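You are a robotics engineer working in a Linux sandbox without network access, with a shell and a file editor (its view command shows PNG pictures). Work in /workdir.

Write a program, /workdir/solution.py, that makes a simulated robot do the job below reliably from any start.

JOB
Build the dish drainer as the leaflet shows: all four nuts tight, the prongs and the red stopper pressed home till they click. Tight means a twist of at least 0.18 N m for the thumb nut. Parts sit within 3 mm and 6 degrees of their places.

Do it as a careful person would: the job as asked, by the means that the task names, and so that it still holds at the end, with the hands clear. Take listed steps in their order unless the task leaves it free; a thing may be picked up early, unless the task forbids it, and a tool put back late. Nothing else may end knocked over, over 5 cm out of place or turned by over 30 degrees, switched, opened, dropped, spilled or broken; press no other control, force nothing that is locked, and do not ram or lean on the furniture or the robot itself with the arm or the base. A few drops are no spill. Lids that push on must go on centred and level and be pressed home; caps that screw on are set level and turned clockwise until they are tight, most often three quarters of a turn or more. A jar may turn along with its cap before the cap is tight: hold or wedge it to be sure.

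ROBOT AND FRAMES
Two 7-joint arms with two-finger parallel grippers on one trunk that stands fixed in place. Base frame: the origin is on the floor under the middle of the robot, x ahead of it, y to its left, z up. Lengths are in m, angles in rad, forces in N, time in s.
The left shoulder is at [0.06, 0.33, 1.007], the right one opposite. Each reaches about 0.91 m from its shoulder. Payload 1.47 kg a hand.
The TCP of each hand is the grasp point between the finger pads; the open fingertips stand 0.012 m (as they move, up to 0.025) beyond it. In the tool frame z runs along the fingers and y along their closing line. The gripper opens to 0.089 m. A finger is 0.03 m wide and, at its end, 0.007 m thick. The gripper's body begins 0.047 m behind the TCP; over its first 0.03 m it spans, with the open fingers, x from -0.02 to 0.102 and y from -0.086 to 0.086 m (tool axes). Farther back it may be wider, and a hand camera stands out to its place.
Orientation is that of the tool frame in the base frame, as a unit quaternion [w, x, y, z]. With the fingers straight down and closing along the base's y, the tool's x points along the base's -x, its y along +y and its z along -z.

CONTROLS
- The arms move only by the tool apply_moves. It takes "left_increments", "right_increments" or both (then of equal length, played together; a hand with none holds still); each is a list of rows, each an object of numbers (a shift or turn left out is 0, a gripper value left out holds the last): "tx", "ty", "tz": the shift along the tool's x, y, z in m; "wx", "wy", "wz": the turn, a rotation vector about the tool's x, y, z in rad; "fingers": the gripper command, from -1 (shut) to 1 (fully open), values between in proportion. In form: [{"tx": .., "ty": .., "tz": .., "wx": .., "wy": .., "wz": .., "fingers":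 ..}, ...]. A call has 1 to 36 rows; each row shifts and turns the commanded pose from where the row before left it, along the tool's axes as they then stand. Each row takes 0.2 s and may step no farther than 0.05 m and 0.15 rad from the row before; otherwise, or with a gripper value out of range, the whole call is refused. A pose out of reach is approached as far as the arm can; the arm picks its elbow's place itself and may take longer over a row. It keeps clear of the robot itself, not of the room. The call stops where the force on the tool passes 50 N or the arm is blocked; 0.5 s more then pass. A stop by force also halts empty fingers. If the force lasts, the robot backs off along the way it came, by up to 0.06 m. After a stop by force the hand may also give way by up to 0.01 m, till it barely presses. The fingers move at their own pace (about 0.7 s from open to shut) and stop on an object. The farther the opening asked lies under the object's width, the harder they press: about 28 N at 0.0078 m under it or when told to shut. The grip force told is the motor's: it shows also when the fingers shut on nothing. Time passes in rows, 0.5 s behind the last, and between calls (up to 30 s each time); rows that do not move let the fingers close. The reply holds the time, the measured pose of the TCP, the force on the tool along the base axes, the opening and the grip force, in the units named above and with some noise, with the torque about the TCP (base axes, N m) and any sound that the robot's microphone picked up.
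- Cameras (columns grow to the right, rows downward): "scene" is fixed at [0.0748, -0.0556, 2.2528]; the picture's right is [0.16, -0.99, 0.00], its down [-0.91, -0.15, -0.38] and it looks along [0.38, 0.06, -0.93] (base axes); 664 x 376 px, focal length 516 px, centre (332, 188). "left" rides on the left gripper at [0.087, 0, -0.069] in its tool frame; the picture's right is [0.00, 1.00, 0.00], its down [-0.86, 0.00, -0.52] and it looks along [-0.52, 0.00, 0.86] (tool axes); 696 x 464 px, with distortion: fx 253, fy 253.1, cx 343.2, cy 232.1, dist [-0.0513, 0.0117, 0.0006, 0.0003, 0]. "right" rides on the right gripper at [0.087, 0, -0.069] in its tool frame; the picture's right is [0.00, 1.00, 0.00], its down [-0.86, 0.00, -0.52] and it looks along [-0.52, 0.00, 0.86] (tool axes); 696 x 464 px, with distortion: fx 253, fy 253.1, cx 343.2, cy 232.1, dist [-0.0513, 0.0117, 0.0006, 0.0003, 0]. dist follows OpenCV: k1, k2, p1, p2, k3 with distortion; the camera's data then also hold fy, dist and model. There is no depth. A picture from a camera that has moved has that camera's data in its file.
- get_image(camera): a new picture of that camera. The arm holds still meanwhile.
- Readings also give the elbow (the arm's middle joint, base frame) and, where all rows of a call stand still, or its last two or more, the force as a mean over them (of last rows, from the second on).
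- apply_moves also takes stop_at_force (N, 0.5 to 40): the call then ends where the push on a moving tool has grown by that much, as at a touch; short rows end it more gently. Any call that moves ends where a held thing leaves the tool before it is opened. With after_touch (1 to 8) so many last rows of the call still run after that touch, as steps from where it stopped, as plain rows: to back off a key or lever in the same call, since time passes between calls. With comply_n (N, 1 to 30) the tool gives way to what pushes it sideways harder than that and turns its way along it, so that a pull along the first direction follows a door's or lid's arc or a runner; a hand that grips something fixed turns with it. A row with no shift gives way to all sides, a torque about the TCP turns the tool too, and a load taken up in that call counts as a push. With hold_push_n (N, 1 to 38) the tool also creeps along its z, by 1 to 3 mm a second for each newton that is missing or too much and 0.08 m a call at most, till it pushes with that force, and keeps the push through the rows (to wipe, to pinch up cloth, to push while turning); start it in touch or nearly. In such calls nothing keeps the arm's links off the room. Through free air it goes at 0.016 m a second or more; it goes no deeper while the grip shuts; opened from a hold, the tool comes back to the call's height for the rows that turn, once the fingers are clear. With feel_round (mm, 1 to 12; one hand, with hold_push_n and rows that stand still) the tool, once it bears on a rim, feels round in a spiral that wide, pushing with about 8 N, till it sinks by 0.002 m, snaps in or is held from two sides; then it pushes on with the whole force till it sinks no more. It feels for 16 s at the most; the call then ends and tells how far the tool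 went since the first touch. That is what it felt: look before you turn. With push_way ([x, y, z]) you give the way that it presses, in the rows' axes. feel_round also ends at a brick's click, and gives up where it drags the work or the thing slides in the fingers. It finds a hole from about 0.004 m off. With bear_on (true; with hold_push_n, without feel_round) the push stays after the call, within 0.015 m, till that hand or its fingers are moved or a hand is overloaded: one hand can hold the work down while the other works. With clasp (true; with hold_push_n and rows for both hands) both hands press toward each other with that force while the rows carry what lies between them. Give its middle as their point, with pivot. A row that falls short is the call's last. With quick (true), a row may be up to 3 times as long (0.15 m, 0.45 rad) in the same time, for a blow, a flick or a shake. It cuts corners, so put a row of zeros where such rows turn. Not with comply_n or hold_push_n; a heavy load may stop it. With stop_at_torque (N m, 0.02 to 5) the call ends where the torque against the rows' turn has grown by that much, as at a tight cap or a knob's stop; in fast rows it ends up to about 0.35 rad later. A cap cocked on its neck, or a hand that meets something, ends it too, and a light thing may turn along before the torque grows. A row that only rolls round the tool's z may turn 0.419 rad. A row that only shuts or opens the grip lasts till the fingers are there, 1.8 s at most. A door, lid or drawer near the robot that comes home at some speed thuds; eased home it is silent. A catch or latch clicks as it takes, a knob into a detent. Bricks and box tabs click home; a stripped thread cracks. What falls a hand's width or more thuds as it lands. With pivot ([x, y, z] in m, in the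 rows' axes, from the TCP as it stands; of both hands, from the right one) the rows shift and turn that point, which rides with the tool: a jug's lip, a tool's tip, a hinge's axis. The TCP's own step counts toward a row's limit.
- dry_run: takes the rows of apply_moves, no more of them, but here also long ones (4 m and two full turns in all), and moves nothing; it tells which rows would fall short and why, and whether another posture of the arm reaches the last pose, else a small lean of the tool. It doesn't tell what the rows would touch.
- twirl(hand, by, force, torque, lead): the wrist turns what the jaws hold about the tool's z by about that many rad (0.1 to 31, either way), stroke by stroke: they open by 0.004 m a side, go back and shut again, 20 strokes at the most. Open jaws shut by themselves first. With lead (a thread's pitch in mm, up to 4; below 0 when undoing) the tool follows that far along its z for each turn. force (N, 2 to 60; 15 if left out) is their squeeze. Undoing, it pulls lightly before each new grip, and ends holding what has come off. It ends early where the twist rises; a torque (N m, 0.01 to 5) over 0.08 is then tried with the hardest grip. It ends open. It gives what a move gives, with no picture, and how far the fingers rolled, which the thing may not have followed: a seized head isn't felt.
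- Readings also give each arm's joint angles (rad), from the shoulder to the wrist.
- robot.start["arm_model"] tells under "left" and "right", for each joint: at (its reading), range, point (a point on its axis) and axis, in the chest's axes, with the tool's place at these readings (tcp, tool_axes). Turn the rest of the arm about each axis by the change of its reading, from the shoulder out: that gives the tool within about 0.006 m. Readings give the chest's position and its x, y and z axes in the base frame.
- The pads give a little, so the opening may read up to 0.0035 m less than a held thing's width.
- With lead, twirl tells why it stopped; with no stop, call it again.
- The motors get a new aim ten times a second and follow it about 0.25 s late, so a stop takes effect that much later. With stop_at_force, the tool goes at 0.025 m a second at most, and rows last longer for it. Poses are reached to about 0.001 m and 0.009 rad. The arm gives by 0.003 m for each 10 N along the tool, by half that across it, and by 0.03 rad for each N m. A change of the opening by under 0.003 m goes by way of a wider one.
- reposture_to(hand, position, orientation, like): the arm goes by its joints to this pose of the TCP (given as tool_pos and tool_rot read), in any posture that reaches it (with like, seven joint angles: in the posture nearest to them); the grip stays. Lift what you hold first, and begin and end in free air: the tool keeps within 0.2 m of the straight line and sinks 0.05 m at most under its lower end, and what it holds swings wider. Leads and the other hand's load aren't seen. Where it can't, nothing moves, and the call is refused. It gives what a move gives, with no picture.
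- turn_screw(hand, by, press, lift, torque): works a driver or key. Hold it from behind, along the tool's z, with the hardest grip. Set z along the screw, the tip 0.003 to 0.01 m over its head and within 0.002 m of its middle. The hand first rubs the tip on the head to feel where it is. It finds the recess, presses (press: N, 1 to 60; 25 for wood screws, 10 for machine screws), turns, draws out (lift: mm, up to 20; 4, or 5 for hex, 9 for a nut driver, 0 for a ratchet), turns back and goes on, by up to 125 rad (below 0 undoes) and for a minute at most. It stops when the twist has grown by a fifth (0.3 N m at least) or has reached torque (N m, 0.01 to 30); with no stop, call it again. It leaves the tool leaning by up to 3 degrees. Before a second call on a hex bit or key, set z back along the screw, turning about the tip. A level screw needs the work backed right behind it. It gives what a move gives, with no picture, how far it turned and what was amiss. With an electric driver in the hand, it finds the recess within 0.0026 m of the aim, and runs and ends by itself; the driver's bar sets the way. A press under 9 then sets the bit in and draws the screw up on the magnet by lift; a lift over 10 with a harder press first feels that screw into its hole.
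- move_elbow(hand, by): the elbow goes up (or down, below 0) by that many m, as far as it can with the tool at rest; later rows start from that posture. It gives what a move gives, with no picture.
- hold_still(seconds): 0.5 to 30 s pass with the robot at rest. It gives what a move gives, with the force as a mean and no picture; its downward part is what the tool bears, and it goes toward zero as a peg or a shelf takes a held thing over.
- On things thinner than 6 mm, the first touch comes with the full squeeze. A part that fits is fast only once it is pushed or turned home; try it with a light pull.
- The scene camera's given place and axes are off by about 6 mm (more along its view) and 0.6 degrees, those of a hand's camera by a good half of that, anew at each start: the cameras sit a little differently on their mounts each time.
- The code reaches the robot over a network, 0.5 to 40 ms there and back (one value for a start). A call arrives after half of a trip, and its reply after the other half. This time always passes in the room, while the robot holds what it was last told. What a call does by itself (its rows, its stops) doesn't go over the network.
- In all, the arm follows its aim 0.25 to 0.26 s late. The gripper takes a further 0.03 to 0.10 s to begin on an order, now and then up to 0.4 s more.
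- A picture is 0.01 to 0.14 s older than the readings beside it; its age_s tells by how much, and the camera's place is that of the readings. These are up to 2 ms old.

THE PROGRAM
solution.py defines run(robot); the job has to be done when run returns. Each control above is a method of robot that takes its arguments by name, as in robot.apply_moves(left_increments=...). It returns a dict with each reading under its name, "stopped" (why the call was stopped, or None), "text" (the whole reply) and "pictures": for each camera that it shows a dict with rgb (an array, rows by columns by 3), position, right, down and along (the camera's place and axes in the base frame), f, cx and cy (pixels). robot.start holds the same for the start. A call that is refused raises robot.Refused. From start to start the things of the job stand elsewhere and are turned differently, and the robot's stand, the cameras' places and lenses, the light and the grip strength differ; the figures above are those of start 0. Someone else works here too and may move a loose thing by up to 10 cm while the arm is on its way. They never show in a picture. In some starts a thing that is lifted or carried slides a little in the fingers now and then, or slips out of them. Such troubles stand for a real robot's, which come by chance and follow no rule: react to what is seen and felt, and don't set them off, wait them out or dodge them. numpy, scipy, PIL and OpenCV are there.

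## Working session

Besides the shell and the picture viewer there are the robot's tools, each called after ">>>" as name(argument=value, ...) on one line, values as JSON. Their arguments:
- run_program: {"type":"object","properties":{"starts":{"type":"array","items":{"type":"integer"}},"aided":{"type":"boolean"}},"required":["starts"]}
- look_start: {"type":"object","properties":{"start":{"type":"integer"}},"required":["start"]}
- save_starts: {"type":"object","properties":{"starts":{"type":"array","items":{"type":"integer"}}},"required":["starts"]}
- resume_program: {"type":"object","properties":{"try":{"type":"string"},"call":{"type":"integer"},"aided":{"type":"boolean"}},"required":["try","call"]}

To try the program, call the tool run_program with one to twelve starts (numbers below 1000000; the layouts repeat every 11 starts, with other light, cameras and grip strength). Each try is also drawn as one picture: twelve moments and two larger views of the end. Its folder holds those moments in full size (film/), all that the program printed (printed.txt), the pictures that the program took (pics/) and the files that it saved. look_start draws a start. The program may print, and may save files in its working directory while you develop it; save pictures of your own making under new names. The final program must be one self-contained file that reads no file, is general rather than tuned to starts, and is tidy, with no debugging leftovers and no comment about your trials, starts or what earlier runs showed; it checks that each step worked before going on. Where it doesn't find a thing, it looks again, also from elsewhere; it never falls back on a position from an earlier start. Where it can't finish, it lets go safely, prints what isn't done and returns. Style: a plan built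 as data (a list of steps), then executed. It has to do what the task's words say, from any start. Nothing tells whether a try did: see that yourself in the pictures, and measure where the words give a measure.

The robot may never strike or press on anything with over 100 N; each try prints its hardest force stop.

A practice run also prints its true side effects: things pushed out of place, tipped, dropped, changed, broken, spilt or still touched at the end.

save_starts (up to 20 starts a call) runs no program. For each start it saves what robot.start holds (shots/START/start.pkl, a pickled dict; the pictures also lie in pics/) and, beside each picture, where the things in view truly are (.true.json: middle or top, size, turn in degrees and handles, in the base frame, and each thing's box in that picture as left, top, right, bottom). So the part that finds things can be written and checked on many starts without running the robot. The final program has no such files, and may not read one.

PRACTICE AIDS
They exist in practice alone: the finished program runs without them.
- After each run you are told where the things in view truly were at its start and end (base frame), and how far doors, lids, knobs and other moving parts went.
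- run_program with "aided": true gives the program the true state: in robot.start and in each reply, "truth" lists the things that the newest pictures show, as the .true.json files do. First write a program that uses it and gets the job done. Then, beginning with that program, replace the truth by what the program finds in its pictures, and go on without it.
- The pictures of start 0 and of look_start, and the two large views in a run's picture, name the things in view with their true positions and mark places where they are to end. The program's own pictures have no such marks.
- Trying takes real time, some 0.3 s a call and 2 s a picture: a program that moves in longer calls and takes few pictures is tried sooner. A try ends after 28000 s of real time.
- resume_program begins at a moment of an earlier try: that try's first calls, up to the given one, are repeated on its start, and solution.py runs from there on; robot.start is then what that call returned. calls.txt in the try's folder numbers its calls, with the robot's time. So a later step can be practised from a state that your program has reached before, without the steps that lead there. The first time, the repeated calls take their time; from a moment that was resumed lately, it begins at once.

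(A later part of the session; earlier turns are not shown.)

```bash
cd /workdir; cat src/h_job.py
```

```text
# ---------------------------------------------------------------------------- the work

SURVEY = [(0.38, 0.36, 0.0, 0.35), (0.52, 0.34, 1.5, 0.45), (0.64, 0.33, 0.0, 0.5), (0.55, 0.22, -1.5, 0.2)]
FROM_ABOVE = [(-1.5, 0.1, 0.3), (-0.5, 0.55, 0.3), (0.5, 0.2, 0.3), (1.5, 0.4, 0.3)]
FROM_ASIDE = [(2.2, -0.3, 0.24), (0.75, -0.2, 0.22), (-0.75, -0.2, 0.22), (-2.2, -0.3, 0.24)]
PECKS = np.vstack([np.zeros((2, 3)), 1.5 * MM * circle(6), 3 * MM * circle(10)])
SLIDES = [pose((x * MM, 0, z * MM), (0, turn, 0)) for x in (-7, 0, 7) for z in (-7, 0, 7) for turn in (-0.14, 0, 0.14)]
SLIDE_SPREAD = np.array([5 * MM, 0.7 * MM, 5 * MM, 0.02, 0.1, 0.003])
SEAT_SPREAD = np.array([1.5 * MM, 1.5 * MM, 1 * MM, 0.03, 0.03, 0.01])
TOUCH_FORCE, WEDGE_TORQUE, LEAN_LIMIT = 4, 0.1, 0.04
SEATING_TORQUE, TIGHT_TORQUES = 0.1, (0.25, 0.3)


def shows_seated(thing, view):
    """Whether the view shows a part in its seat; if so, notes how it sits there."""
    sightings = []
    for slant in [pose()] if thing.tight else thing.kind.slants:
        wanted = Thing(thing.kind, thing.frame @ slant)
        sighting = fit(Thing(thing.kind, wanted.frame), [view], SEAT_SPREAD)
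        if sighting.match > 0.5 and norm(sighting.middle - wanted.middle) < 3 * MM \
                and tilt_of(inverse(wanted.frame) @ sighting.frame) < 0.06:
            sightings.append(sighting)
    if sightings:
        thing.slant = inverse(thing.frame) @ max(sightings, key=lambda sighting: sighting.match).frame
    return bool(sightings)


class Builder:
    """Carries out the steps.

    busy is the arm at work, load the thing in its hand, hold that thing's pose in the tool's frame and origin the
    pose it was taken from. doubts are places that need another look."""

    def __init__(self, robot):
        self.arms = [Arm(robot, "left"), Arm(robot, "right")]
        self.world, self.doubts = World(), []
        self.busy = self.load = self.hold = self.origin = None

    # ------------------------------------------------------------------------ moving

    def bulk(self, arm):
        """Points on the hand and on what it holds, in tool axes."""
        points = gripper_points(round(arm.opening, 2))
        return points if self.load is None else np.vstack([points, apply(self.hold, np.vstack(self.load.kind.pieces))])

    def rise(self, arm):
        lift = raised(arm.aim, self.bulk(arm))[2, 3] - arm.aim[2, 3]
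        if lift > 3 * MM:
            arm.go(shift(z=lift) @ arm.aim if self.load else backed_off(arm.aim, lift))

    def travel(self, arm, goal, opening=None):
        """Goes up and across to above goal, round the leaflet if need be, once the other arm is out of the way."""
        if self.busy not in (arm, None):
            self.travel(self.busy, self.busy.rest)
        self.busy = arm
        points = self.bulk(arm) if opening is None else np.vstack([self.bulk(arm), gripper_points(opening)])
        start, end, obstacles = raised(arm.aim, points), raised(goal, points), self.world.obstacles([self.load])
        for back in np.arange(0, 0.4, 0.05):
            limit = max(start[0, 3], end[0, 3]) - back
            stops = [start] + [shift(x=limit - tool[0, 3]) @ tool for tool in (start, end) if tool[0, 3] > limit] + [end]
            way = [tool for pair in zip(stops, stops[1:]) for tool in arm.between(*pair)]
            rooms = [self.world.room(obstacles, apply(tool, points)) for tool in way]
            if min(rooms) >= min(rooms[0], rooms[-1]):
                break
        self.rise(arm)
        for stop in stops[1:]:
            for tool in arm.between(arm.aim, stop)[::-6][::-1]:
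                arm.untwist()
                arm.go(raised(tool, points), opening)
        arm.untwist()

    def withdraw(self):
        if self.busy:
            self.travel(self.busy, self.busy.rest)
        self.busy = None

    # ------------------------------------------------------------------------ looking

    def look_over_table(self, arm):
        views = []
        for x, y, yaw, lean in SURVEY:
            self.travel(arm, tool_pose((x, y * arm.sign, TABLE + 0.33), yaw * arm.sign, lean), FULLY_OPEN)
            views.append(arm.look())
        return views

    def look_around(self, point, sides, arm=None):
        """Pictures of a point from sides given as turn, lean and distance, or from as near as the arm can safely get."""
        arm = arm or max(self.arms, key=lambda arm: arm.sign * point[1] + 0.15 * (arm is self.busy))
        obstacles, views = self.world.obstacles(), []
        for turn, lean, distance in sides:
            tool = tool_pose(point, arm.bearing(tool_pose(point, 0)) + turn * arm.sign, lean)
            tool = tool @ shift(*-apply(CAMERA_IN_TOOL, (0, -0.25 * distance, distance)))
            tool = raised(tool, gripper_points(FULLY_OPEN))
            retreat = (arm.rest[:3, 3] + (0.1, 0, -0.1) - tool[:3, 3]) / 12
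            for _ in range(12):
                if arm.reaches(tool) and arm.bend(tool) > 0.2 \
                        and self.world.room(obstacles, apply(tool, gripper_points(FULLY_OPEN))) == len(MARGINS):
                    self.travel(arm, tool, FULLY_OPEN)
                    views.append(arm.look())
                    break
                tool = shift(*retreat) @ tool
        return views

    def find_base(self, views, cameras=()):
        """Searches the views for the base, and calibrates the given cameras on it."""
        options = []
        for thing in sweep(BASE, views, WORK_AREA, TABLE, 4):
            for camera in cameras:
                camera.mount = np.eye(4)
            fit(thing, views, reaches=(8, 8, 6, 6, 4, 3, 2), cameras=cameras)
            options.append((thing, [camera.mount for camera in cameras]))
        base, mounts = max(options, key=lambda option: option[0].match, default=(None, []))
        if base is None or base.match < BASE.least_match:
            raise Trouble("the base wasn't found")
        for camera, mount in zip(cameras, mounts):
            camera.mount = mount
        self.world.base = base
        self.world.move_base(base.frame)

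    def check_base(self, view):
        """Follows the base if it has shifted a little."""
        world = self.world
        hidden_by = [thing for thing in world.parts if thing.seat is not None or thing is self.load]
        for spread, reaches in ((0.4, (4, 3, 2, 2)), (2, (16, 14, 12, 10) + WIDE_REACHES)):
            base = fit(Thing(BASE, world.base.frame), [view], spread * BASE.spread, None, reaches, hidden_by)
            if base.match > BASE.least_match:
                world.move_base(base.frame)
                return
        world.base.match = 0.0
        raise Trouble("the base isn't where it was")

    def check_load(self, arm, view):
        """Measures how the load sits in the fingers."""
        thing, kind, tool = self.load, self.load.kind, arm.tool
        if not arm.holds(kind):
            raise Trouble(f"the {kind.name} slipped out of the fingers")
        pads, thing.frame = tool @ shift(z=12 * MM), tool @ self.hold
        sighting = fit(Thing(kind, thing.frame), [view], kind.play, pads, (6, 4, 3, 2, 2))
        if sighting.match < 0.75 and not kind.small:
            slid = max((fit(Thing(kind, pads @ slide @ inverse(pads) @ thing.frame), [view], SLIDE_SPREAD, pads, WIDE_REACHES)
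                        for slide in SLIDES), key=lambda option: option.match)
            sighting = slid if slid.match > sighting.match + 0.2 else sighting
        moved, self.hold = norm(sighting.middle - thing.middle), inverse(tool) @ sighting.frame
        thing.frame = sighting.frame
        if sighting.match < 0.4 or kind.small and moved > 2 * MM:
            raise Trouble(f"the {kind.name} slid in the fingers")

    def lose(self, thing):
        """Forgets a thing, so that it is looked for anew."""
        self.world.parts.remove(thing)
        self.doubts.append(np.r_[thing.middle[:2], TABLE])

    def relocate(self, thing, view):
        """Makes sure that a loose thing is still where it was."""
        sighting = fit(Thing(thing.kind, thing.frame), [view], 0.4 * thing.kind.spread)
        if sighting.match < thing.kind.least_match:
            self.lose(thing)
            raise Trouble(f"the {thing.kind.name} isn't where it was")
        thing.frame = sighting.frame

    def confirm(self, things, views):
        """Makes sure that things sit in their seats; looks from more sides before it doubts that."""
        for sides in ([], FROM_ABOVE, FROM_ASIDE):
            for view in self.look_around(things[0].middle, sides) or views:
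                self.check_base(view)
                things = [thing for thing in things if not shows_seated(thing, view)]
            if not things:
                return
        for thing in things:
            self.lose(thing)
        raise Trouble(f"a {things[0].kind.name} isn't in its place")

    # ------------------------------------------------------------------------ taking and putting

    def pick_up(self, carry):
        """Comes down on a thing in two stages, making sure at each that it is still there, and grips it."""
        arm, thing, world = carry.arm, carry.thing, self.world
        self.travel(arm, backed_off(thing.frame @ carry.grip, 30 * MM), carry.opening)
        self.relocate(thing, arm.look())
        tool = thing.frame @ carry.grip
        over = np.vstack(thing.pieces)[:, 2].max() + 8 * MM - apply(tool, gripper_points(carry.opening))[:, 2].min()
        arm.descend(backed_off(tool, over))
        self.relocate(thing, arm.look())
        tool = thing.frame @ carry.grip
        arm.settle(backed_off(tool, over - 4 * MM), [0])
        if arm.feel(backed_off(arm.aim, tool[2, 3] - arm.tool[2, 3]), TOUCH_FORCE + 1, 4 * MM) \
                and arm.tool[2, 3] > tool[2, 3] + 3 * MM:
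            for finger in finger_blocks(carry.opening)[:2]:
                world.note_bump(apply(arm.tool, finger[:4]))
            self.lose(thing)
            raise Trouble(f"the fingers met something beside the {thing.kind.name}")
        arm.grip(0.0)
        if not arm.holds(thing.kind):
            arm.grip(carry.opening)
            self.lose(thing)
            raise Trouble(f"the fingers missed the {thing.kind.name}")
        self.load, self.hold, self.origin = thing, inverse(arm.tool) @ thing.frame, thing.frame
        self.hold[1, 3] -= (self.hold @ carry.grip)[1, 3]
        if not arm.pull(30 * MM):
            raise Trouble(f"the {thing.kind.name} didn't come free")

    def let_go(self, arm):
        self.load.frame = arm.tool @ self.hold
        arm.grip(self.load.kind.width + 2 * RELEASE_GAP)
        self.load = None

    def set_down(self, arm, place):
        """Lowers the load on a place; a hoop is worked back into its holder."""
        thing = self.load
        if thing.kind is HOOP:
            place = shift(z=-10 * MM) @ upright(apply(place, 10 * MM * UP), yaw_of(place))
        tool = place @ inverse(self.hold)
        self.travel(arm, tool)
        arm.descend(shift(z=35 * MM) @ tool)
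        for offset in PECKS:
            arm.settle(shift(*offset + 25 * MM * UP) @ tool)
            arm.feel(shift(z=-40 * MM) @ arm.aim, TOUCH_FORCE, 3 * MM)
            if thing.kind is not HOOP or arm.tool[2, 3] < tool[2, 3] + 6 * MM:
                break
        self.let_go(arm)
        self.rise(arm)
        thing.examined, thing.match = False, min(thing.match, 0.7)
        if thing.kind is not HOOP and not thing.fallen:
            thing.frame = upright((*thing.position[:2], self.world.floor_at(thing.position)), yaw_of(thing.frame))

    def move_aside(self, thing, near, keep_out=(), onward=None):
        """Puts a thing on a free place, and tells whether there was a way to."""
        carry = plan_move(self.world, self.arms, thing, near, keep_out, onward)
        if carry:
            self.pick_up(carry)
            self.origin = carry.target
            self.set_down(carry.arm, carry.target)
        return bool(carry)

    def make_way(self, thing, target):
        """Moves a neighbour that keeps the hands from a thing, or else stands the thing where it is handier."""
        world = self.world
        for other in world.parts:
            if other.seat is None and other.kind is not HOOP and 0 < norm(other.position - thing.position) < 0.2 \
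                    and not thing.fallen and plan_carry(world, self.arms, thing, target, world.obstacles([thing, other])):
                return self.move_aside(other, other.position, [thing.position + 0.16 * circle(12)])
        return thing.kind is not HOOP and self.move_aside(thing, (thing.position + (0.45, 0, 0)) / 2, onward=target)

    def gather(self, kind):
        """The loose parts of a kind, after a search if there are none and a closer look at any that is unclear."""
        world = self.world
        if not world.loose(kind):
            world.update([view for arm in self.arms for view in self.look_over_table(arm)], WORK_AREA)
        for side in (0, 0.3, -0.3):
            if not world.loose(kind):
                world.update(self.look_around(world.base.position + (0, side, 0), FROM_ABOVE + FROM_ASIDE), WORK_AREA)
        for thing in world.loose(kind):
            if not thing.examined and (thing.match < kind.sure_match or thing.fallen):
                views = self.look_around(thing.middle, FROM_ASIDE + FROM_ABOVE[:1])
                thing.examined, thing.match = True, 0.0
                world.update(views, around(thing.middle, 0.15), [kind])
        return world.loose(kind)

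    def choose(self, kind, seat):
        """Plans to bring a part to its seat: one that is already there but sits badly, or else the handiest."""
        world = self.world
        target = Thing(kind, world.base.frame @ seat)
        for _ in range(5):
            things = self.gather(kind)
            if not things:
                raise Trouble(f"no loose {kind.name} was found")
            things = [thing for thing in things if norm(thing.position - target.position) < 12 * MM] or things
            carries = [plan_carry(world, self.arms, thing, target.frame) for thing in things if not thing.fallen]
            if any(carries):
                return min(filter(None, carries), key=lambda carry: carry.cost)
            if not any(self.make_way(thing, target.frame) for thing in things):
                break
        raise Trouble(f"no hand can bring a {kind.name} to its place")

    def insert(self, arm, seat):
        """Lines the load up over its seat by sight and lowers it by touch; tries close by if it meets the edge."""
        kind, world = self.load.kind, self.world
        mount = Thing(SOCKETS, world.base.frame)

        def goal(height):
            return mount.frame @ shift(z=height) @ seat @ inverse(self.hold)

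        def height():
            return (inverse(mount.frame @ seat) @ arm.tool @ self.hold)[2, 3]

        def line_up():
            view = arm.look()
            self.check_load(arm, view)
            self.check_base(view)
            mount.frame = world.base.frame
            if kind is HOOP:
                fit(mount, [view], reaches=(3, 2, 2), hidden_by=[thing for thing in world.parts if thing.kind is HOOP])

        def home():
            return arm.clicked if kind.clicks else height() < kind.slack

        self.travel(arm, goal(0))
        line_up()
        arm.descend(goal(kind.entry + 11 * MM))
        arm.sounds = ""
        for offset in PECKS:
            line_up()
            arm.settle(shift(*offset) @ goal(kind.entry + 3 * MM))
            if not arm.feel(shift(z=-height() - 8 * MM) @ arm.aim, TOUCH_FORCE):
                raise Trouble(f"the {kind.name} met nothing at its place")
            if kind.press and height() < kind.entry - 2.5 * MM and not home():
                arm.feel(shift(z=-height() - 8 * MM) @ arm.aim, kind.press, 1.5 * MM)
            if home() and arm.holds(kind):
                return
            if not arm.pull(kind.entry + 11 * MM - height()):
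                break
        raise Trouble(f"the {kind.name} wouldn't go into its place")

    def free_hand(self):
        """After a trouble, puts the load back or else down, and lifts the open hand clear."""
        arm, thing = self.busy, self.load
        if thing and arm.holds(thing.kind):
            place, self.origin = self.origin, None
            if place is not None and arm.pull(20 * MM):
                self.set_down(arm, place)
                return
            arm.feel(shift(z=TABLE - (arm.tool @ self.hold)[2, 3]) @ arm.aim, TOUCH_FORCE, 5 * MM)
        if thing:
            self.let_go(arm)
            self.lose(thing)
        elif arm and arm.read("finger_force") > 5:
            arm.grip(arm.opening + 2 * RELEASE_GAP)
        if arm:
            self.rise(arm)

    def recover(self):
        """Frees the hand, and looks again wherever something was amiss."""
        world = self.world
        self.free_hand()
        if world.base and not world.base.match:
            self.find_base(self.look_around(world.base.position, FROM_ABOVE + FROM_ASIDE))
        while self.doubts:
            point = self.doubts.pop()
            self.doubts = [other for other in self.doubts if norm(other - point) > 0.1]
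            world.update(self.look_around(point, FROM_ABOVE + FROM_ASIDE), around(point, 0.3))

    # ------------------------------------------------------------------------ the steps; each passes over what is done

    def survey(self):
        """Looks the table over with both hands, calibrates their cameras on the base and finds the parts."""
        world, views = self.world, []
        if world.parts:
            return
        self.withdraw()
        cameras = [arm.camera for arm in self.arms]
        for arm in self.arms:
            inward = spin(-arm.sign * max(arm.sign * arm.bearing(arm.aim) + 0.1, 0))
            ahead = shift(*arm.shoulder) @ inward @ shift(*-arm.shoulder) @ arm.aim
            arm.go(shift(z=arm.rest[2, 3] - ahead[2, 3]) @ ahead, FULLY_OPEN)
            arm.go(arm.rest)
        for arm in self.arms:
            views += self.look_over_table(arm)
            balance_colours(arm.camera, views[-len(SURVEY):])
        self.find_base(views, cameras)
        leaflets = [thing for thing in sweep(LEAFLET, views, WORK_AREA, TABLE, 8) if abs(yaw_of(thing.frame)) < 1]
        if not leaflets:
            raise Trouble("the leaflet wasn't found")
        world.leaflet = fit(leaflets[0], views)
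        for arm in self.arms[::-1]:
            views += self.look_around(world.base.position, FROM_ABOVE, arm)
        fit(world.base, views, reaches=WIDE_REACHES, cameras=cameras)
        for kinds in ([RAIL], PARTS):
            world.parts = []
            world.update(views, WORK_AREA, kinds)
            world.map_table(views)
        for arm in self.arms:
            arm.wall = world.wall

    def draw_near(self):
        """Slides the base nearer by its rim if its far studs are out of an upright hand's reach."""
        world = self.world
        if all(world.seated(seat) and world.seated(seat).tight for seat in SEATS[NUT]) \
                or within_reach(self.arms, world.base.frame, 2 * MM):
            return
        goal = Thing(BASE, plan_drag(world, self.arms))
        if norm(goal.position - world.base.position) < 4 * MM:
            return
        for thing in [thing for thing in world.parts if thing.seat is None]:
            if max(cv2.pointPolygonTest(goal.footprint, corner.tolist(), True) for corner in thing.footprint) > -0.02:
                if not self.move_aside(thing, thing.position, [goal.footprint]):
                    raise Trouble(f"a {thing.kind.name} is in the base's way")
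        opening = 22 * MM
        arm, grip = plan_rim_grip(world, self.arms, goal.frame, opening)
        self.travel(arm, world.base.frame @ grip, opening)
        self.check_base(arm.look())
        arm.descend(shift(z=20 * MM) @ world.base.frame @ grip)
        if arm.feel(world.base.frame @ grip, TOUCH_FORCE + 1, 4 * MM):
            raise Trouble("the fingers met something beside the base's rim")
        arm.grip(0.0)
        arm.feel(shift(*goal.position - world.base.position) @ arm.aim, 15, 5 * MM)
        world.move_base(shift(*(arm.tool[:2, 3] - (world.base.frame @ grip)[:2, 3])) @ world.base.frame)
        arm.grip(opening)
        self.rise(arm)
        self.check_base(arm.look())
        if norm(goal.position - world.base.position) > 8 * MM:
            raise Trouble("the base didn't follow the hand")

    def fit_part(self, kind, seat):
        """Brings a part to its seat. A hoop is left leaning back, which makes room for the fingers at the next one."""
        world = self.world
        if world.seated(seat):
            return
        carry = self.choose(kind, seat)
        turned_seat = inverse(world.base.frame) @ carry.target
        self.pick_up(carry)
        self.insert(carry.arm, turned_seat)
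        self.let_go(carry.arm)
        carry.thing.seat = seat
        if kind is HOOP:
            carry.arm.feel(shift(*-13 * MM * world.base.frame[:3, 0]) @ carry.arm.aim, TOUCH_FORCE - 1, 3 * MM)
        self.rise(carry.arm)
        self.confirm([carry.thing], [carry.arm.look()])

    def tighten(self, seat):
        """Runs a nut down stroke by stroke until it bears each of the test torques."""
        world, opening = self.world, NUT.width + 2 * RELEASE_GAP
        nut = world.seated(seat)
        if nut.tight:
            return
        arm = max(self.arms, key=lambda arm: plan_strokes(world, arm, nut)[1] + 0.6 * (arm is self.busy))
        start, stroke = plan_strokes(world, arm, nut)
        if not stroke:
            raise Trouble("no hand has room to turn the nut")
        grip = inverse(nut.frame) @ start
        self.travel(arm, start, opening)
        self.check_base(arm.look())
        arm.descend(shift(z=28 * MM) @ nut.frame @ grip)
        arm.settle(nut.frame @ grip, np.array([22, 12, 6, 3, 0]) * MM)
        start, turned, tests = arm.aim, 0.0, None
        while tests != []:
            arm.grip(0.0)
            if not arm.holds(NUT) or turned > 20 * np.pi:
                self.lose(nut)
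                raise Trouble("the nut doesn't run down its stud")
            before = arm.roll(arm.tool)
            if tests is None:
                tests = list(TIGHT_TORQUES) if arm.twist(stroke, stop_at_torque=SEATING_TORQUE) else None
            else:
                tests = tests[1:] if arm.twist(min(stroke, 2 * FLUTE), 0.04, stop_at_torque=tests[0]) else None
            angle = before - arm.roll(arm.tool)
            turned += angle
            arm.grip(opening)
            if tests != []:
                arm.twist(-angle)
                arm.go(start)
        self.rise(arm)
        self.confirm([nut], [arm.look()])
        nut.tight = True

    def straighten(self, seat):
        """Stands a hoop upright and turns it between loose fingers till its legs wedge in their wide holes."""
        hoop, bar = self.world.seated(seat), HOOP.top * UP
        if tilt_of(hoop.slant) < LEAN_LIMIT:
            return
        arm, grip = plan_hoop_grip(self.world, self.arms, hoop, self.busy)
        self.travel(arm, hoop.frame @ grip, HOOP.width + 2 * RELEASE_GAP)
        self.confirm([hoop], [arm.look()])
        aside = shift(*apply(hoop.frame @ hoop.slant, bar)[:2] - apply(hoop.frame, bar)[:2])
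        self.travel(arm, aside @ hoop.frame @ grip, HOOP.width + 2 * RELEASE_GAP)
        if arm.feel(aside @ hoop.frame @ grip, TOUCH_FORCE, 5 * MM) and arm.tool[2, 3] > (hoop.frame @ grip)[2, 3] + 3 * MM:
            arm.feel(aside @ arm.aim, TOUCH_FORCE)
            raise Trouble("the next hoop leant in the fingers' way")
        arm.follow(arm.between(arm.aim, shift(z=2 * MM) @ hoop.frame @ grip, 4 * MM), 8 * MM)
        arm.settle(hoop.frame @ grip, [0])
        centre = shift(*apply(arm.aim @ inverse(grip), bar))
        arm.follow([centre @ spin(angle) @ inverse(centre) @ arm.aim for angle in np.r_[0.04, 0.08:0.23:0.008]],
                   stop_at_torque=WEDGE_TORQUE)
        arm.grip(HOOP.width + 2 * RELEASE_GAP)
        self.rise(arm)
        self.confirm([hoop], [arm.look()])
        if tilt_of(hoop.slant) > LEAN_LIMIT:
            raise Trouble("the hoop still leans")

    def inspect(self):
        """Makes sure that every part still sits in its place."""
        self.confirm(list(self.world.parts), [])


# ---------------------------------------------------------------------------- the plan

Step = namedtuple("Step", "label action arguments")
ATTEMPTS = 8


def assembly_plan():
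    steps = [Step("finding the parts", Builder.survey, ()), Step("bringing the base within reach", Builder.draw_near, ())]
    for kind, seats in SEATS.items():
        for number, seat in enumerate(seats, 1):
            name = f"{kind.name} {number} of {len(seats)}"
            steps.append(Step(f"fitting {name}", Builder.fit_part, (kind, seat)))
            if kind is NUT:
                steps.append(Step(f"tightening {name}", Builder.tighten, (seat,)))
    straightening = [Step(f"straightening hoop {number}", Builder.straighten, (seat,))
                     for number, seat in enumerate(SEATS[HOOP], 1)][::-1]
    return [*steps, *straightening, Step("checking the drainer", Builder.inspect, ()), *straightening,
            Step("taking the hands away", Builder.withdraw, ())]


def run(robot):
    """Works through the plan; after a trouble it recovers and begins again with the first step that isn't done."""
    builder, plan, troubles = Builder(robot), assembly_plan(), Counter()
    number = 0
    while troubles[number] < ATTEMPTS:
        try:
            builder.recover()
            for number, step in enumerate(plan):
                step.action(builder, *step.arguments)
            print("The dish drainer is built.")
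            return
        except (Trouble, robot.Refused) as trouble:
            print(f"Trouble in {plan[number].label}: {trouble}")
            troubles[number] += 1
    for action in (builder.free_hand, builder.free_hand, builder.withdraw):
        with suppress(Trouble, robot.Refused):
            action()
    print("Not done: " + ", ".join(step.label for step in plan[number:]))
```

```bash
cd /workdir; cat build.sh dev/harness.py dev/env.py dev/ed.py dev/lg.sh dev/fake.py dev/t12.py dev/mkresume.py dev/x2.py
```

```text
#!/bin/bash
# build.sh [dev files...] : concatenates the sources (and dev extras) into solution.py
cd /workdir; cat src/*.py "$@" > solution.py; python -m py_compile solution.py && wc -l solution.py

# ---- dev harness
import time as _time, traceback as _tb, pickle as _pk
np.set_printoptions(precision=1,suppress=True,linewidth=220)
_LOG=open('log.txt','w'); _T0=_time.time()
import builtins as _bi
def log(*a): _bi.print(*a,file=_LOG,flush=True)
class _Spy:
    def __init__(s,r): s.r=r; s.start=r.start; s.Refused=r.Refused; s.n=0; s.truth=r.start.get('truth')
    def __getattr__(s,name):
        f=getattr(s.r,name)
        def g(**k):
            try: r=f(**k)
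            except s.r.Refused as e:
                log('   REFUSED',name,e); raise
            s.n+=1
            if r.get('truth'): s.truth=r['truth']
            if name=='get_image': log('   #%d pic'%s.n,k['camera']); r['pictures'][k['camera']]['n']=s.n; return r
            if name=='dry_run': return r
            side=k.get('hand') or ('left' if 'left_increments' in k else 'right')
            ex={a:v for a,v in r.items() if not a.startswith(('left_','right_','chest','stop')) and a not in('text','time','truth','pictures') and 'allow' not in a}
            o={a:v for a,v in k.items() if 'incre' not in a and a!='hand'}
            log('   #%d'%s.n,side[0],name[:5],len(k.get(side+'_increments',())),'t',r['time'],np.array(r[side+'_tool_pos'])*1000,'F',r[side+'_force'],'Tz',r[side+'_wrist_torque'][2],'w %.1f'%(r[side+'_width']*1000),r[side+'_finger_force'],'j',np.array(r[side+'_joint angles'])[[0,2,4,6]],o or '',('STOP '+r['stopped'][:110]) if r['stopped'] else '',ex or '')
            return r
        return g
_run=run
def run(robot):
    global SPY
    SPY=_Spy(robot)
    try: _run(SPY)
    except Exception: log(_tb.format_exc()); print('CRASH',_tb.format_exc()[-300:])
    log('real',_time.time()-_T0)

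def print(*a): log('PRINT #%d'%SPY.n,*a); _bi.print('#%d'%SPY.n,a[0].replace('Trouble in ','').replace('fitting ','').replace('the ','')[:60] if len(a)==1 else a)
import sys as _sys
_fit=fit
def _draw(v,t,hid):
    m=cv2.resize(np.clip(v.rgb*1.25,0,255).astype(np.uint8),None,fx=2,fy=2,interpolation=cv2.INTER_CUBIC); c=v.clear(hid)
    for ch,P,N in t.kind.outlines(v,t.frame):
        uv=v.project(P); f,s,ok=find_edges(v.rgb@np.float32(ch),c,uv,N,2)
        for (a,b),g,o in zip((uv+.5)*2-.5,(s>6)&(abs(f)<1),ok):
            if o: cv2.circle(m,(int(round(a)),int(round(b))),1,(0,255,0) if g else (255,0,255),-1)
    cv2.imwrite('d%04d_%s.jpg'%(SPY.n,t.kind.name[:4].strip()),m[...,::-1])
def fit(thing,views,*a,**k):
    f0=thing.frame.copy(); r=_fit(thing,views,*a,**k); who=_sys._getframe(1).f_code.co_name
    if who not in ('spot','<listcomp>','<genexpr>','shows_seated'):
        ref=views[0].tool if 'load' in who else np.eye(4)
        log('  fit',who,thing.kind.name,'m%.2f'%thing.match,difference(inverse(ref)@thing.frame,inverse(ref)@f0)*1000,thing.position*1000)
        if len(views)==1 and thing.match<0.7 and who!='shows_seated': _draw(views[0],thing,())
    return r
def _wrap(cls,name,after=None):
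    f=getattr(cls,name)
    def g(self,*a,**k):
        n0=SPY.n
        if cls is Builder and not after: log('>',name,*[(x.thing.kind.name,x.arm.side,x.thing.position*1000,'cost %.1f lean %.2f'%(x.cost,np.arcsin(x.grip[2,0]))) if isinstance(x,Carry) else x.name for x in a if isinstance(x,(Carry,Kind))])
        r=f(self,*a,**k)
        if after and (cls is World or SPY.n>n0): after(self,r,*a)
        return r
    setattr(cls,name,g)
def _state(B,r,*a):
    W=B.world
    if SPY.truth: log('  truth',[(t['name'][-5:],(apply(inverse(W.base.frame),t['centre'])*1000).round().astype(int).tolist(),round(t['yaw']-np.degrees(yaw_of(W.base.frame))),t['tilt']) for t in SPY.truth if 'centre' in t and a and norm(apply(inverse(W.base.frame),t['centre'])[:2]-a[-1][:2,3])<0.012])
    _pk.dump(dict(maps=(W.table,W.floor,W.ground) if not a else None,base=W.base.frame,leaflet=W.leaflet.frame,parts=[(PARTS.index(t.kind),t.frame,t.seat,t.match) for t in W.parts],cams=[(x.camera.mount,x.camera.balance) for x in B.arms],busy=B.busy and B.busy.side),open('s%04d.pkl'%SPY.n,'wb'))
for _n in ('survey','draw_near','fit_part','tighten','straighten'): _wrap(Builder,_n,_state)
for _n in ('pick_up','set_down','insert','recover','look_around','look_over_table'): _wrap(Builder,_n)
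_wrap(World,'spot',lambda W,r,kind,*a: log('  spot',kind.name,*['%s T%d s%.2f m%.2f'%(t.position*1000,np.degrees(tilt_of(t.frame)),t.score,t.match) for t in r]))

_NAMES={'rail':'rail','hoop':'hoop','nut':'nut','green cup':'cup','pink cup':'cup','prong':'prong','stopper':'stopper'}
def _inhand(B,r,arm,*a):
    t=B.load; c=apply(t.frame,[0,0,t.kind.height/2])
    ts=[x for x in SPY.truth or [] if _NAMES[t.kind.name] in x['name'] and 'centre' in x and norm(c-x['centre'])<0.05]
    if ts: log('  inhand',t.kind.name,'err(tool)',(np.array(ts[0]['centre'])-c)@arm.tool[:3,:3]*1000,'tilt',ts[0]['tilt'],'est %.1f'%np.degrees(tilt_of(t.frame)))
_cl=Builder.check_load
def _g(B,arm,*a):
    h=B.hold
    try: _cl(B,arm,*a)
    finally:
        d=difference(B.hold,h)*1000
        if norm(d[:3])>2.5 or norm(d[3:])>40: log('  SLIDE',B.load.kind.name,d)
        _inhand(B,0,arm)
Builder.check_load=_g

def _truths(B):
    W=B.world
    return [(t['name'][-4:].strip(),(apply(inverse(W.base.frame),t['centre'])*1000).round().astype(int).tolist(),t['tilt']) for t in SPY.truth or [] if 'centre' in t]
_wrap(Builder,'inspect',lambda B,r: log('  FINAL',_truths(B)))
_wrap(Builder,'recover',lambda B,r: (log('  SEEN',[(t['name'][-4:],t['centre'],t['tilt']) for t in SPY.truth or [] if 'centre' in t and t['tilt']>4]),B.world.leaflet and _state(B,r)))
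_ss=shows_seated
def shows_seated(t,v):
    r=_ss(t,v); s=_fit(Thing(t.kind,t.frame@t.slant),[v],SEAT_SPREAD*0.1)
    log('  seated',t.kind.name,r,'m%.2f'%s.match,difference(t.slant,pose())*1000); return r
import glob,json,os,sys,time,pickle
sys.path.insert(0,'/workdir/dev')
from pk import mont
for _f in sorted(glob.glob('/workdir/src/*.py')): exec(compile(open(_f).read(),_f,'exec'))
np.set_printoptions(precision=2,suppress=True,linewidth=200)
def picture(f):
    p=json.load(open(f[:-4]+'.json')); p['rgb']=cv2.imread(f)[...,::-1].copy(); return p
def survey_views(st,cams=None):
    if cams is None:
        cams={}
        for h in('left','right'):
            c=Camera(); c.mount,c.balance=pickle.load(open('/workdir/dev/cal9.pkl','rb'))[st,h]; cams[h]=c
    return {h:[View(picture(f),cams[h],0.0887) for f in sorted(glob.glob(f'/workdir/runs/009_start{st}/pics/*_{h}.png'))[1:]] for h in cams}
def draw(v,things,sc=1,crop=None,half=60):
    m=cv2.resize(np.clip(v.rgb*1.25,0,255).astype(np.uint8),None,fx=sc,fy=sc,interpolation=cv2.INTER_CUBIC)
    for t in things:
        for ch,P,N in t.kind.outlines(v,t.frame):
            uv=v.project(P); f,s,ok=find_edges(v.rgb@np.float32(ch),v.clear(),uv,N,2)
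            for (a,b),g,o in zip((uv+.5)*sc-.5,(s>6)&(abs(f)<1),ok):
                if o: cv2.circle(m,(int(round(a)),int(round(b))),int(sc>=2),(0,255,0) if g else (255,0,255),-1)
    if crop is not None:
        c=v.project(np.array(crop))*sc; m=cv2.getRectSubPix(m,(int(2*half*sc),)*2,(float(round(c[0]))+.5,float(round(c[1]))+.5))
    return m
import lay
def true_base(st):
    t=[t for t in lay.things(st%11) if t['name']=='drainer base'][0]; return upright([*t['centre'][:2],TABLE],np.radians(t['yaw']))
def run_views(run,n=8):
    cams={h:Camera() for h in('left','right')}
    fs=[f for f in sorted(glob.glob(f'/workdir/runs/{run}/pics/*.png'),key=lambda f:int(os.path.basename(f).split('_')[0])) if 'scene' not in f and '/000_' not in f][:n]
    vs=[View(picture(f),cams['left' if 'left' in f else 'right'],0.0887) for f in fs]
    for c in cams.values(): balance_colours(c,[v for v in vs[:8] if v.camera is c])
    return vs,list(cams.values())
def builder(st=0):
    class R: start=pickle.load(open(f'/workdir/shots/{st%11}/start.pkl','rb'))
    return Builder(R)
import re
@lru_cache(None)
def logpics(run):
    ns=[int(m.group(1)) for m in re.finditer(r'#(\d+) pic',open(f'/workdir/runs/{run}/log.txt').read())]
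    fs=[f for f in sorted(glob.glob(f'/workdir/runs/{run}/pics/*.png'),key=lambda f:int(os.path.basename(f).split('_')[0])) if '/000_' not in f]
    if len(fs)>len(ns): fs=fs[-len(ns):]
    return dict(zip(ns,fs))
def state(run,n):
    fs=sorted(glob.glob(f'/workdir/runs/{run}/s[0-9]*.pkl'))
    S=pickle.load(open(([f for f in fs if int(f[-8:-4])<=n] or fs[:1])[-1],'rb'))
    if S['maps'] is None: S['maps']=pickle.load(open(fs[0],'rb'))['maps']
    return S
def logview(run,n):
    f=logpics(run)[n]; S=state(run,n); side='left' if 'left' in f else 'right'
    c=Camera(); c.mount,c.balance=S['cams'][side=='right']
    w=88.7
    for m in re.finditer(r'#(\d+) %s \w+ .* w ([\d.]+) '%side[0],open(f'/workdir/runs/{run}/log.txt').read()):
        if int(m.group(1))<n: w=float(m.group(2))
    return View(picture(f),c,w/1000)
def world(run,n):
    S=state(run,n); W=World(); W.table,W.floor,W.ground=S['maps']; W.base=Thing(BASE,S['base']); W.leaflet=Thing(LEAFLET,S['leaflet'])
    for k,f,seat,m in S['parts']:
        t=Thing(PARTS[k],f); t.match=m; t.seat=seat; W.parts.append(t)
    return W
def nums(s): return np.array([float(x) for x in re.findall(r'-?\d+\.?\d*',s)])
def inhands(run,name):
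    L=open(f'/workdir/runs/{run}/log.txt').read().split('\n'); out=[]
    for i,l in enumerate(L):
        if l.startswith('  inhand '+name):
            n=int(re.search(r'#(\d+) pic',' '.join(L[i-6:i][::-1])).group(1)); v=logview(run,n); k=[p for p in PARTS if p.name==name][0]
            e=nums(l); p=nums(L[i-1])[-3:]*MM
            out.append((n,v,p+v.tool[:3,:3]@e[:3]*MM,e[3],p))
    return out
def sub(path,old,new,count=1):
    path='/workdir/'+path; s=open(path).read()
    assert s.count(old)>=1,('missing',path,old[:70])
    assert count==0 or s.count(old)==count,('ambiguous',path,old[:70],s.count(old))
    open(path,'w').write(s.replace(old,new))
def between(path,start,end,new):
    path='/workdir/'+path; s=open(path).read()
    assert s.count(start)==1,('start',path,start,s.count(start))
    i=s.index(start); j=s.index(end,i+1) if end else len(s)
    open(path,'w').write(s[:i]+new+s[j:])
#!/bin/bash
# lg.sh run from to : compact log lines between two calls
awk -v a=$2 -v b=$3 '/^   #/{n=substr($1,2)+0} n>=a&&n<=b' /workdir/runs/$1/log.txt | grep -v ' pic ' | sed -E "s/ apply / /; s/ t [0-9.]+ / /; s/ j \[[^]]*\]//; s/stopped in row ([0-9]+) \([a-z]+ hand\): the force on the tool changed by as much as was asked.*(measured one|short of it|back)[^{]*/r\1 /; s/stopped in row ([0-9]+) \([a-z]+ hand\): the (force|torque) (on the tool changed|grew)[^{]*/r\1 /; s/stopped in row ([0-9]+) \([a-z]+ hand\):/r\1/; s/; the commanded[^{]*//; s/'stop_at_//; s/ +/ /g" | cut -c1-${4:-170}
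from env import *
class Fake:
    class Refused(Exception): pass
    def __init__(s,st):
        s.start=S=pickle.load(open(f'/workdir/shots/{st}/start.pkl','rb')); s.q={h:np.array(S[h+'_joint angles']) for h in('left','right')}; s.rec=[]; s.tag=''; s.dev=[]
        s.aim={h:s.fk(h,s.q[h])[2] for h in s.q}; s.start=dict(S,**s.reply())
    def fk(s,h,q):
        M=s.start['arm_model'][h]; c=s.start['chest position']; P=np.add(M['point'],c); T0=np.eye(4); T0[:3,:3]=Rotation.from_matrix(np.array(M['tool_axes']).T).as_matrix(); T0[:3,3]=np.add(M['tcp'],c)
        T=np.eye(4); pts=[];ax=[]
        for p,a,d in zip(P,unit(np.array(M['axis'])),q-np.array(M['at'])):
            R=pose(p,a*d); R[:3,3]-=R[:3,:3]@p; T=T@R; pts.append(T[:3,:3]@p+T[:3,3]); ax.append(T[:3,:3]@a)
        return np.array(pts),np.array(ax),T@T0
    def ik(s,h,q,goal,n=3,like=None):
        for _ in range(n):
            pts,ax,T=s.fk(h,q); J=np.c_[np.cross(ax,T[:3,3]-pts),ax].T; Ji=np.linalg.pinv(J)
            q=q+Ji@difference(goal,T)+(0 if like is None else 0.3*(np.eye(7)-Ji@J)@(like-q))
        return q
    def reply(s):
        r=dict(stopped=None,text='')
        for h in s.q: r.update({h+'_tool_pos':s.aim[h][:3,3],h+'_tool_rot':np.roll(Rotation.from_matrix(s.aim[h][:3,:3]).as_quat(),1),h+'_width':0.04,h+'_joint angles':s.q[h].copy()})
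        return r
    def apply_moves(s,**k):
        h='left' if 'left_increments' in k else 'right'
        for row in k[h+'_increments']:
            v=[row.get(a,0) for a in('tx','ty','tz','wx','wy','wz')]; s.aim[h]=s.aim[h]@pose(v[:3],v[3:]); s.q[h]=s.ik(h,s.q[h],s.aim[h])
            s.rec.append((h,s.tag,s.q[h],s.fk(h,s.q[h])[0],s.aim[h][:3,3]))
        return s.reply()
    def reposture_to(s,hand,position,orientation,like):
        q0=s.q[hand]; s.q[hand]=s.ik(hand,s.ik(hand,q0,s.aim[hand],15,np.array(like)),s.aim[hand]); s.dev.append(norm(s.fk(hand,(q0+s.q[hand])/2)[2][:3,3]-s.aim[hand][:3,3])); return s.reply()

def simbuilder(run):
    st=int(run.split('start')[1])%11; R=Fake(st); B=Builder(R); B.world=W=world(run,0); W.base.match=1; B.gather=W.loose
    for t in W.parts:
        if t.kind in (STOPPER,NUT) and not (st==6 and t.kind is STOPPER): t.frame=upright((*t.middle[:2],W.floor_at(t.middle)))
    Arm.look=lambda s:None
    for arm in B.arms:
        inward = spin(-arm.sign * max(arm.sign * arm.bearing(arm.aim) + 0.1, 0))
        ahead = shift(*arm.shoulder) @ inward @ shift(*-arm.shoulder) @ arm.aim
        arm.go(shift(z=arm.rest[2, 3] - ahead[2, 3]) @ ahead); arm.go(arm.rest); arm.untwist(); arm.wall=W.wall
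    B.out=[]
    def visit(a,tool): B.travel(a,tool); a.go(tool); B.rise(a)
    def pick(c):
        R.tag=c.thing.kind.name; visit(c.arm,c.thing.frame@c.grip); B.load=c.thing; B.hold=inverse(c.grip); l=10*np.arcsin((c.target@c.grip)[2,0])
        B.out.append('%s%s%.0f'%(c.thing.kind.name[0],c.arm.side[0].upper(),c.cost)+('/%.0f'%l if abs(l)>.1 else ''))
    def down(a,p,aside=True):
        visit(a,p@inverse(B.hold)); B.load.frame=shift(z=-.004*aside)@p; B.load=None
        if aside: B.out.append('>%d,%d'%tuple(p[:2,3]*100))
    B.pick_up=pick; B.set_down=down; B.visit=visit
    return R,B
def report(R,B):
    W=B.world; rr=[r for r in R.rec if r[0]=='right']; w=min(rr,key=lambda r:r[3][3:,1].min()); Q=np.abs([r[2] for r in R.rec])
    near=.002*W.table.any(0).argmax()
    def gap(r):
        P=np.vstack([np.linspace(a,b,8) for a,b in zip(r[3][3:],np.vstack([r[3][4:],r[4]]))]); return norm(P-np.c_[np.clip(P[:,0],near-.4,near+.08),0*P[:,0]+W.wall+.07,np.minimum(P[:,2],1.21)]).min()
    g=min(rr[12:],key=gap)
    return 'gap %.2f %s'%(gap(g),g[1]),'qmax',Q.max(0)[[0,2,4,6]].round(1),'j6 %.2f'%Q[:,5].min()
from fake import *
for st in sys.argv[1:]:
    t0=time.time(); R,B=simbuilder('017_start'+st); W=B.world
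    R.tag='survey'
    for a in B.arms: B.look_over_table(a)
    R.tag='around'
    for a in B.arms[::-1]: B.look_around(W.base.position,FROM_ABOVE,a)
    R.tag='examine'
    for k in (STOPPER,GREEN_CUP,PINK_CUP): B.out.append('v%d'%len(B.look_around(W.loose(k)[0].middle,FROM_ABOVE+FROM_ASIDE)))
    goal=plan_drag(W,B.arms)
    class Stop(Exception): pass
    def cb(v): raise Stop
    B.check_base=cb
    try: B.draw_near()
    except Stop: W.move_base(goal); B.out.append('drag')
    for s in assembly_plan()[2:-8]:
      try:
        if s.action is Builder.fit_part:
            c=B.choose(*s.arguments); B.pick_up(c); B.set_down(c.arm,c.target,False); c.thing.seat=s.arguments[1]
        elif s.action is Builder.tighten:
            nut=W.seated(*s.arguments); a=max(B.arms,key=lambda arm: plan_strokes(W, arm, nut)[1] + 0.6 * (arm is B.busy)); p,r=plan_strokes(W,a,nut); B.visit(a,p); B.out[-1]+='t%d'%round(r/FLUTE)
        else:
            h=W.seated(*s.arguments); a,g=plan_hoop_grip(W,B.arms,h,B.busy); B.visit(a,h.frame@g); B.out[-1]+=a.side[0]+('%.0f'%(10*g[2,0]) if abs(g[2,0])>.01 else '')
      except Trouble as e: B.out.append('FAIL '+str(e))
    print(st,*B.out,*report(R,B),'%ds'%(time.time()-t0),flush=True)
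import sys,glob,pickle,base64,zlib
run,call=sys.argv[1],int(sys.argv[2])
fs=sorted(glob.glob(f'/workdir/runs/{run}/s[0-9]*.pkl'))
S=pickle.load(open([f for f in fs if int(f[-8:-4])<=call][-1],'rb'))
if S['maps'] is None: S['maps']=[pickle.load(open(f,'rb')) for f in fs[:2]][0]['maps']
print('\n_STATE=%r\n_FIRST=%d'%(base64.b64encode(zlib.compress(pickle.dumps(S))).decode(),call))
print('''
def restore(robot):
    import base64,zlib
    S=_pk.loads(zlib.decompress(base64.b64decode(_STATE))); robot.n=_FIRST
    B=Builder(robot); W=B.world
    W.table,W.floor,W.ground=S['maps']; W.base=Thing(BASE,S['base']); W.leaflet=Thing(LEAFLET,S['leaflet'])
    plan=assembly_plan(); seats=[s.arguments[-1] for s in plan if s.arguments]
    for k,f,seat,m in S['parts']:
        t=Thing(PARTS[k],f); t.match=m; t.seat=None if seat is None else min(seats,key=lambda s:norm(s[:3,3]-seat[:3,3])); W.parts.append(t)
    for a,(m,b) in zip(B.arms,S['cams']):
        a.camera.mount,a.camera.balance=m,b
        if a.side==S['busy']: B.busy=a
    return B,plan
''')

def _run(robot):
    B,plan=restore(robot); W=B.world; W.base.match=1; arm=B.arms[1]
    rnd=np.random.default_rng(1)
    v=arm.look(); B.check_base(v); mount=Thing(SOCKETS,W.base.frame); fit(mount,[v],reaches=(3,2,2))
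    seat=mount.frame@SEATS[HOOP][2]
    if seat[:3,0]@arm.tool[:3,0]<0: seat=seat@spin(np.pi)
    bank0=np.sign((inverse(seat)@arm.tool)[1,2])*0.3
    def G(bank,dy=0,yaw=0,dz=0): return seat@shift(0,dy,HOOP.top+dz)@spin(yaw)@pose(rotvec=(bank,0,0))@tool_pose((0,0,0),0)@shift(z=HOOP.grip_depth-fingertip(HOOP.width))
    log('START',difference(G(bank0),arm.tool)*1000)
    def truth():
        return sorted([(round((apply(inverse(seat),t['centre'])*1000)[1],1),t['tilt'],t['yaw']) for t in SPY.truth if 'hoop' in t['name'] and norm(apply(inverse(W.base.frame),t['centre'])[:2])<0.16])
    def off():
        p=inverse(seat)@arm.tool@shift(z=fingertip(HOOP.width)-HOOP.grip_depth)
        return 'dy %.1f dz %.1f yaw %.3f Tz %.2f Fz %.1f'%(p[1,3]*1000,(p[2,3]-HOOP.top)*1000,yaw_of(p),arm.read('wrist_torque')[2],arm.read('force')[2])
    def turn(angles,**k):
        c=shift(*(arm.aim@shift(z=fingertip(HOOP.width)-HOOP.grip_depth))[:3,3])
        return arm.follow([c@spin(a)@inverse(c)@arm.aim for a in angles],**k)
    V={'a':(bank0,0,0,0),'b':(bank0,8,0,0.07),'g':(bank0,0,0,0.012),'c':(0,0,0,0),'d':(0,8,0,0.07),'e':(0,8,0,0),'f':(0,0,1.5,0),'h':(0,0,1.5,0.012)}
    fails=Counter(); tries=Counter(); arm.grip(0.009); n=0
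    for rnd_no in range(30):
        for name,(bank,w,press,back) in V.items():
            if fails[name]>=2+tries[name]//8 and fails[name]>min(fails[k] for k in V): continue
            if n>=64: break
            n+=1
            dy=0 if rnd_no<5 else rnd.choice([-1,0,1])*MM
            s=rnd.choice([-1,1])
            arm.follow(arm.between(arm.aim,G(bank))+[G(bank)],0.008)
            arm.follow([G(bank,s*k*MM) for k in (4,8,9,4)]+[G(bank,dy,0,2.5*MM)])
            arm.settle(G(bank,dy),[0])
            if not w: arm.grip(0)
            if press: arm.follow([shift(z=-press*MM)@arm.aim])
            if w: turn(np.r_[0.04,0.08+0.008*np.arange(14)],stop_at_torque=0.1)
            else: turn(np.arange(1,13)*0.005,stop_at_torque=0.16)
            o1=off()
            if back: turn(-np.linspace(0,back,2+int(back/0.015))[1:])
            o2=off()
            arm.send([fingers_row(0.02 if not bank else 0.017)]+[{}]*5,arm.aim)
            t=truth(); me=min(t,key=lambda x:abs(x[0])); bad=me[1]>2
            tries[name]+=1; fails[name]+=bad
            log('TRIAL',name,'s',s,o1,'|',o2 if back else '','->',t,'BAD' if bad else 'ok')
    print(str({k:(fails[k],tries[k]) for k in V}).replace(' ','').replace("'",''))
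    arm.follow(arm.between(arm.aim,G(0))+[G(0)],0.008)
    for s in (0,1,-1):
        if s:
            y=min(truth(),key=lambda x:abs(x[0]))[0]*2.1*MM
            arm.go(G(0,y,0,0.03),opening=0.018); arm.descend(G(0,y)); arm.follow([G(0,y),G(0,0),G(0,s*4*MM),G(0,s*9*MM)],0.008)
        arm.grip(0.016); arm.go(shift(z=0.03)@arm.aim)
        for bank in (0,bank0): arm.go(G(bank,0,0,0.033)); arm.look(); log('VIEW',s,bank,truth())
```

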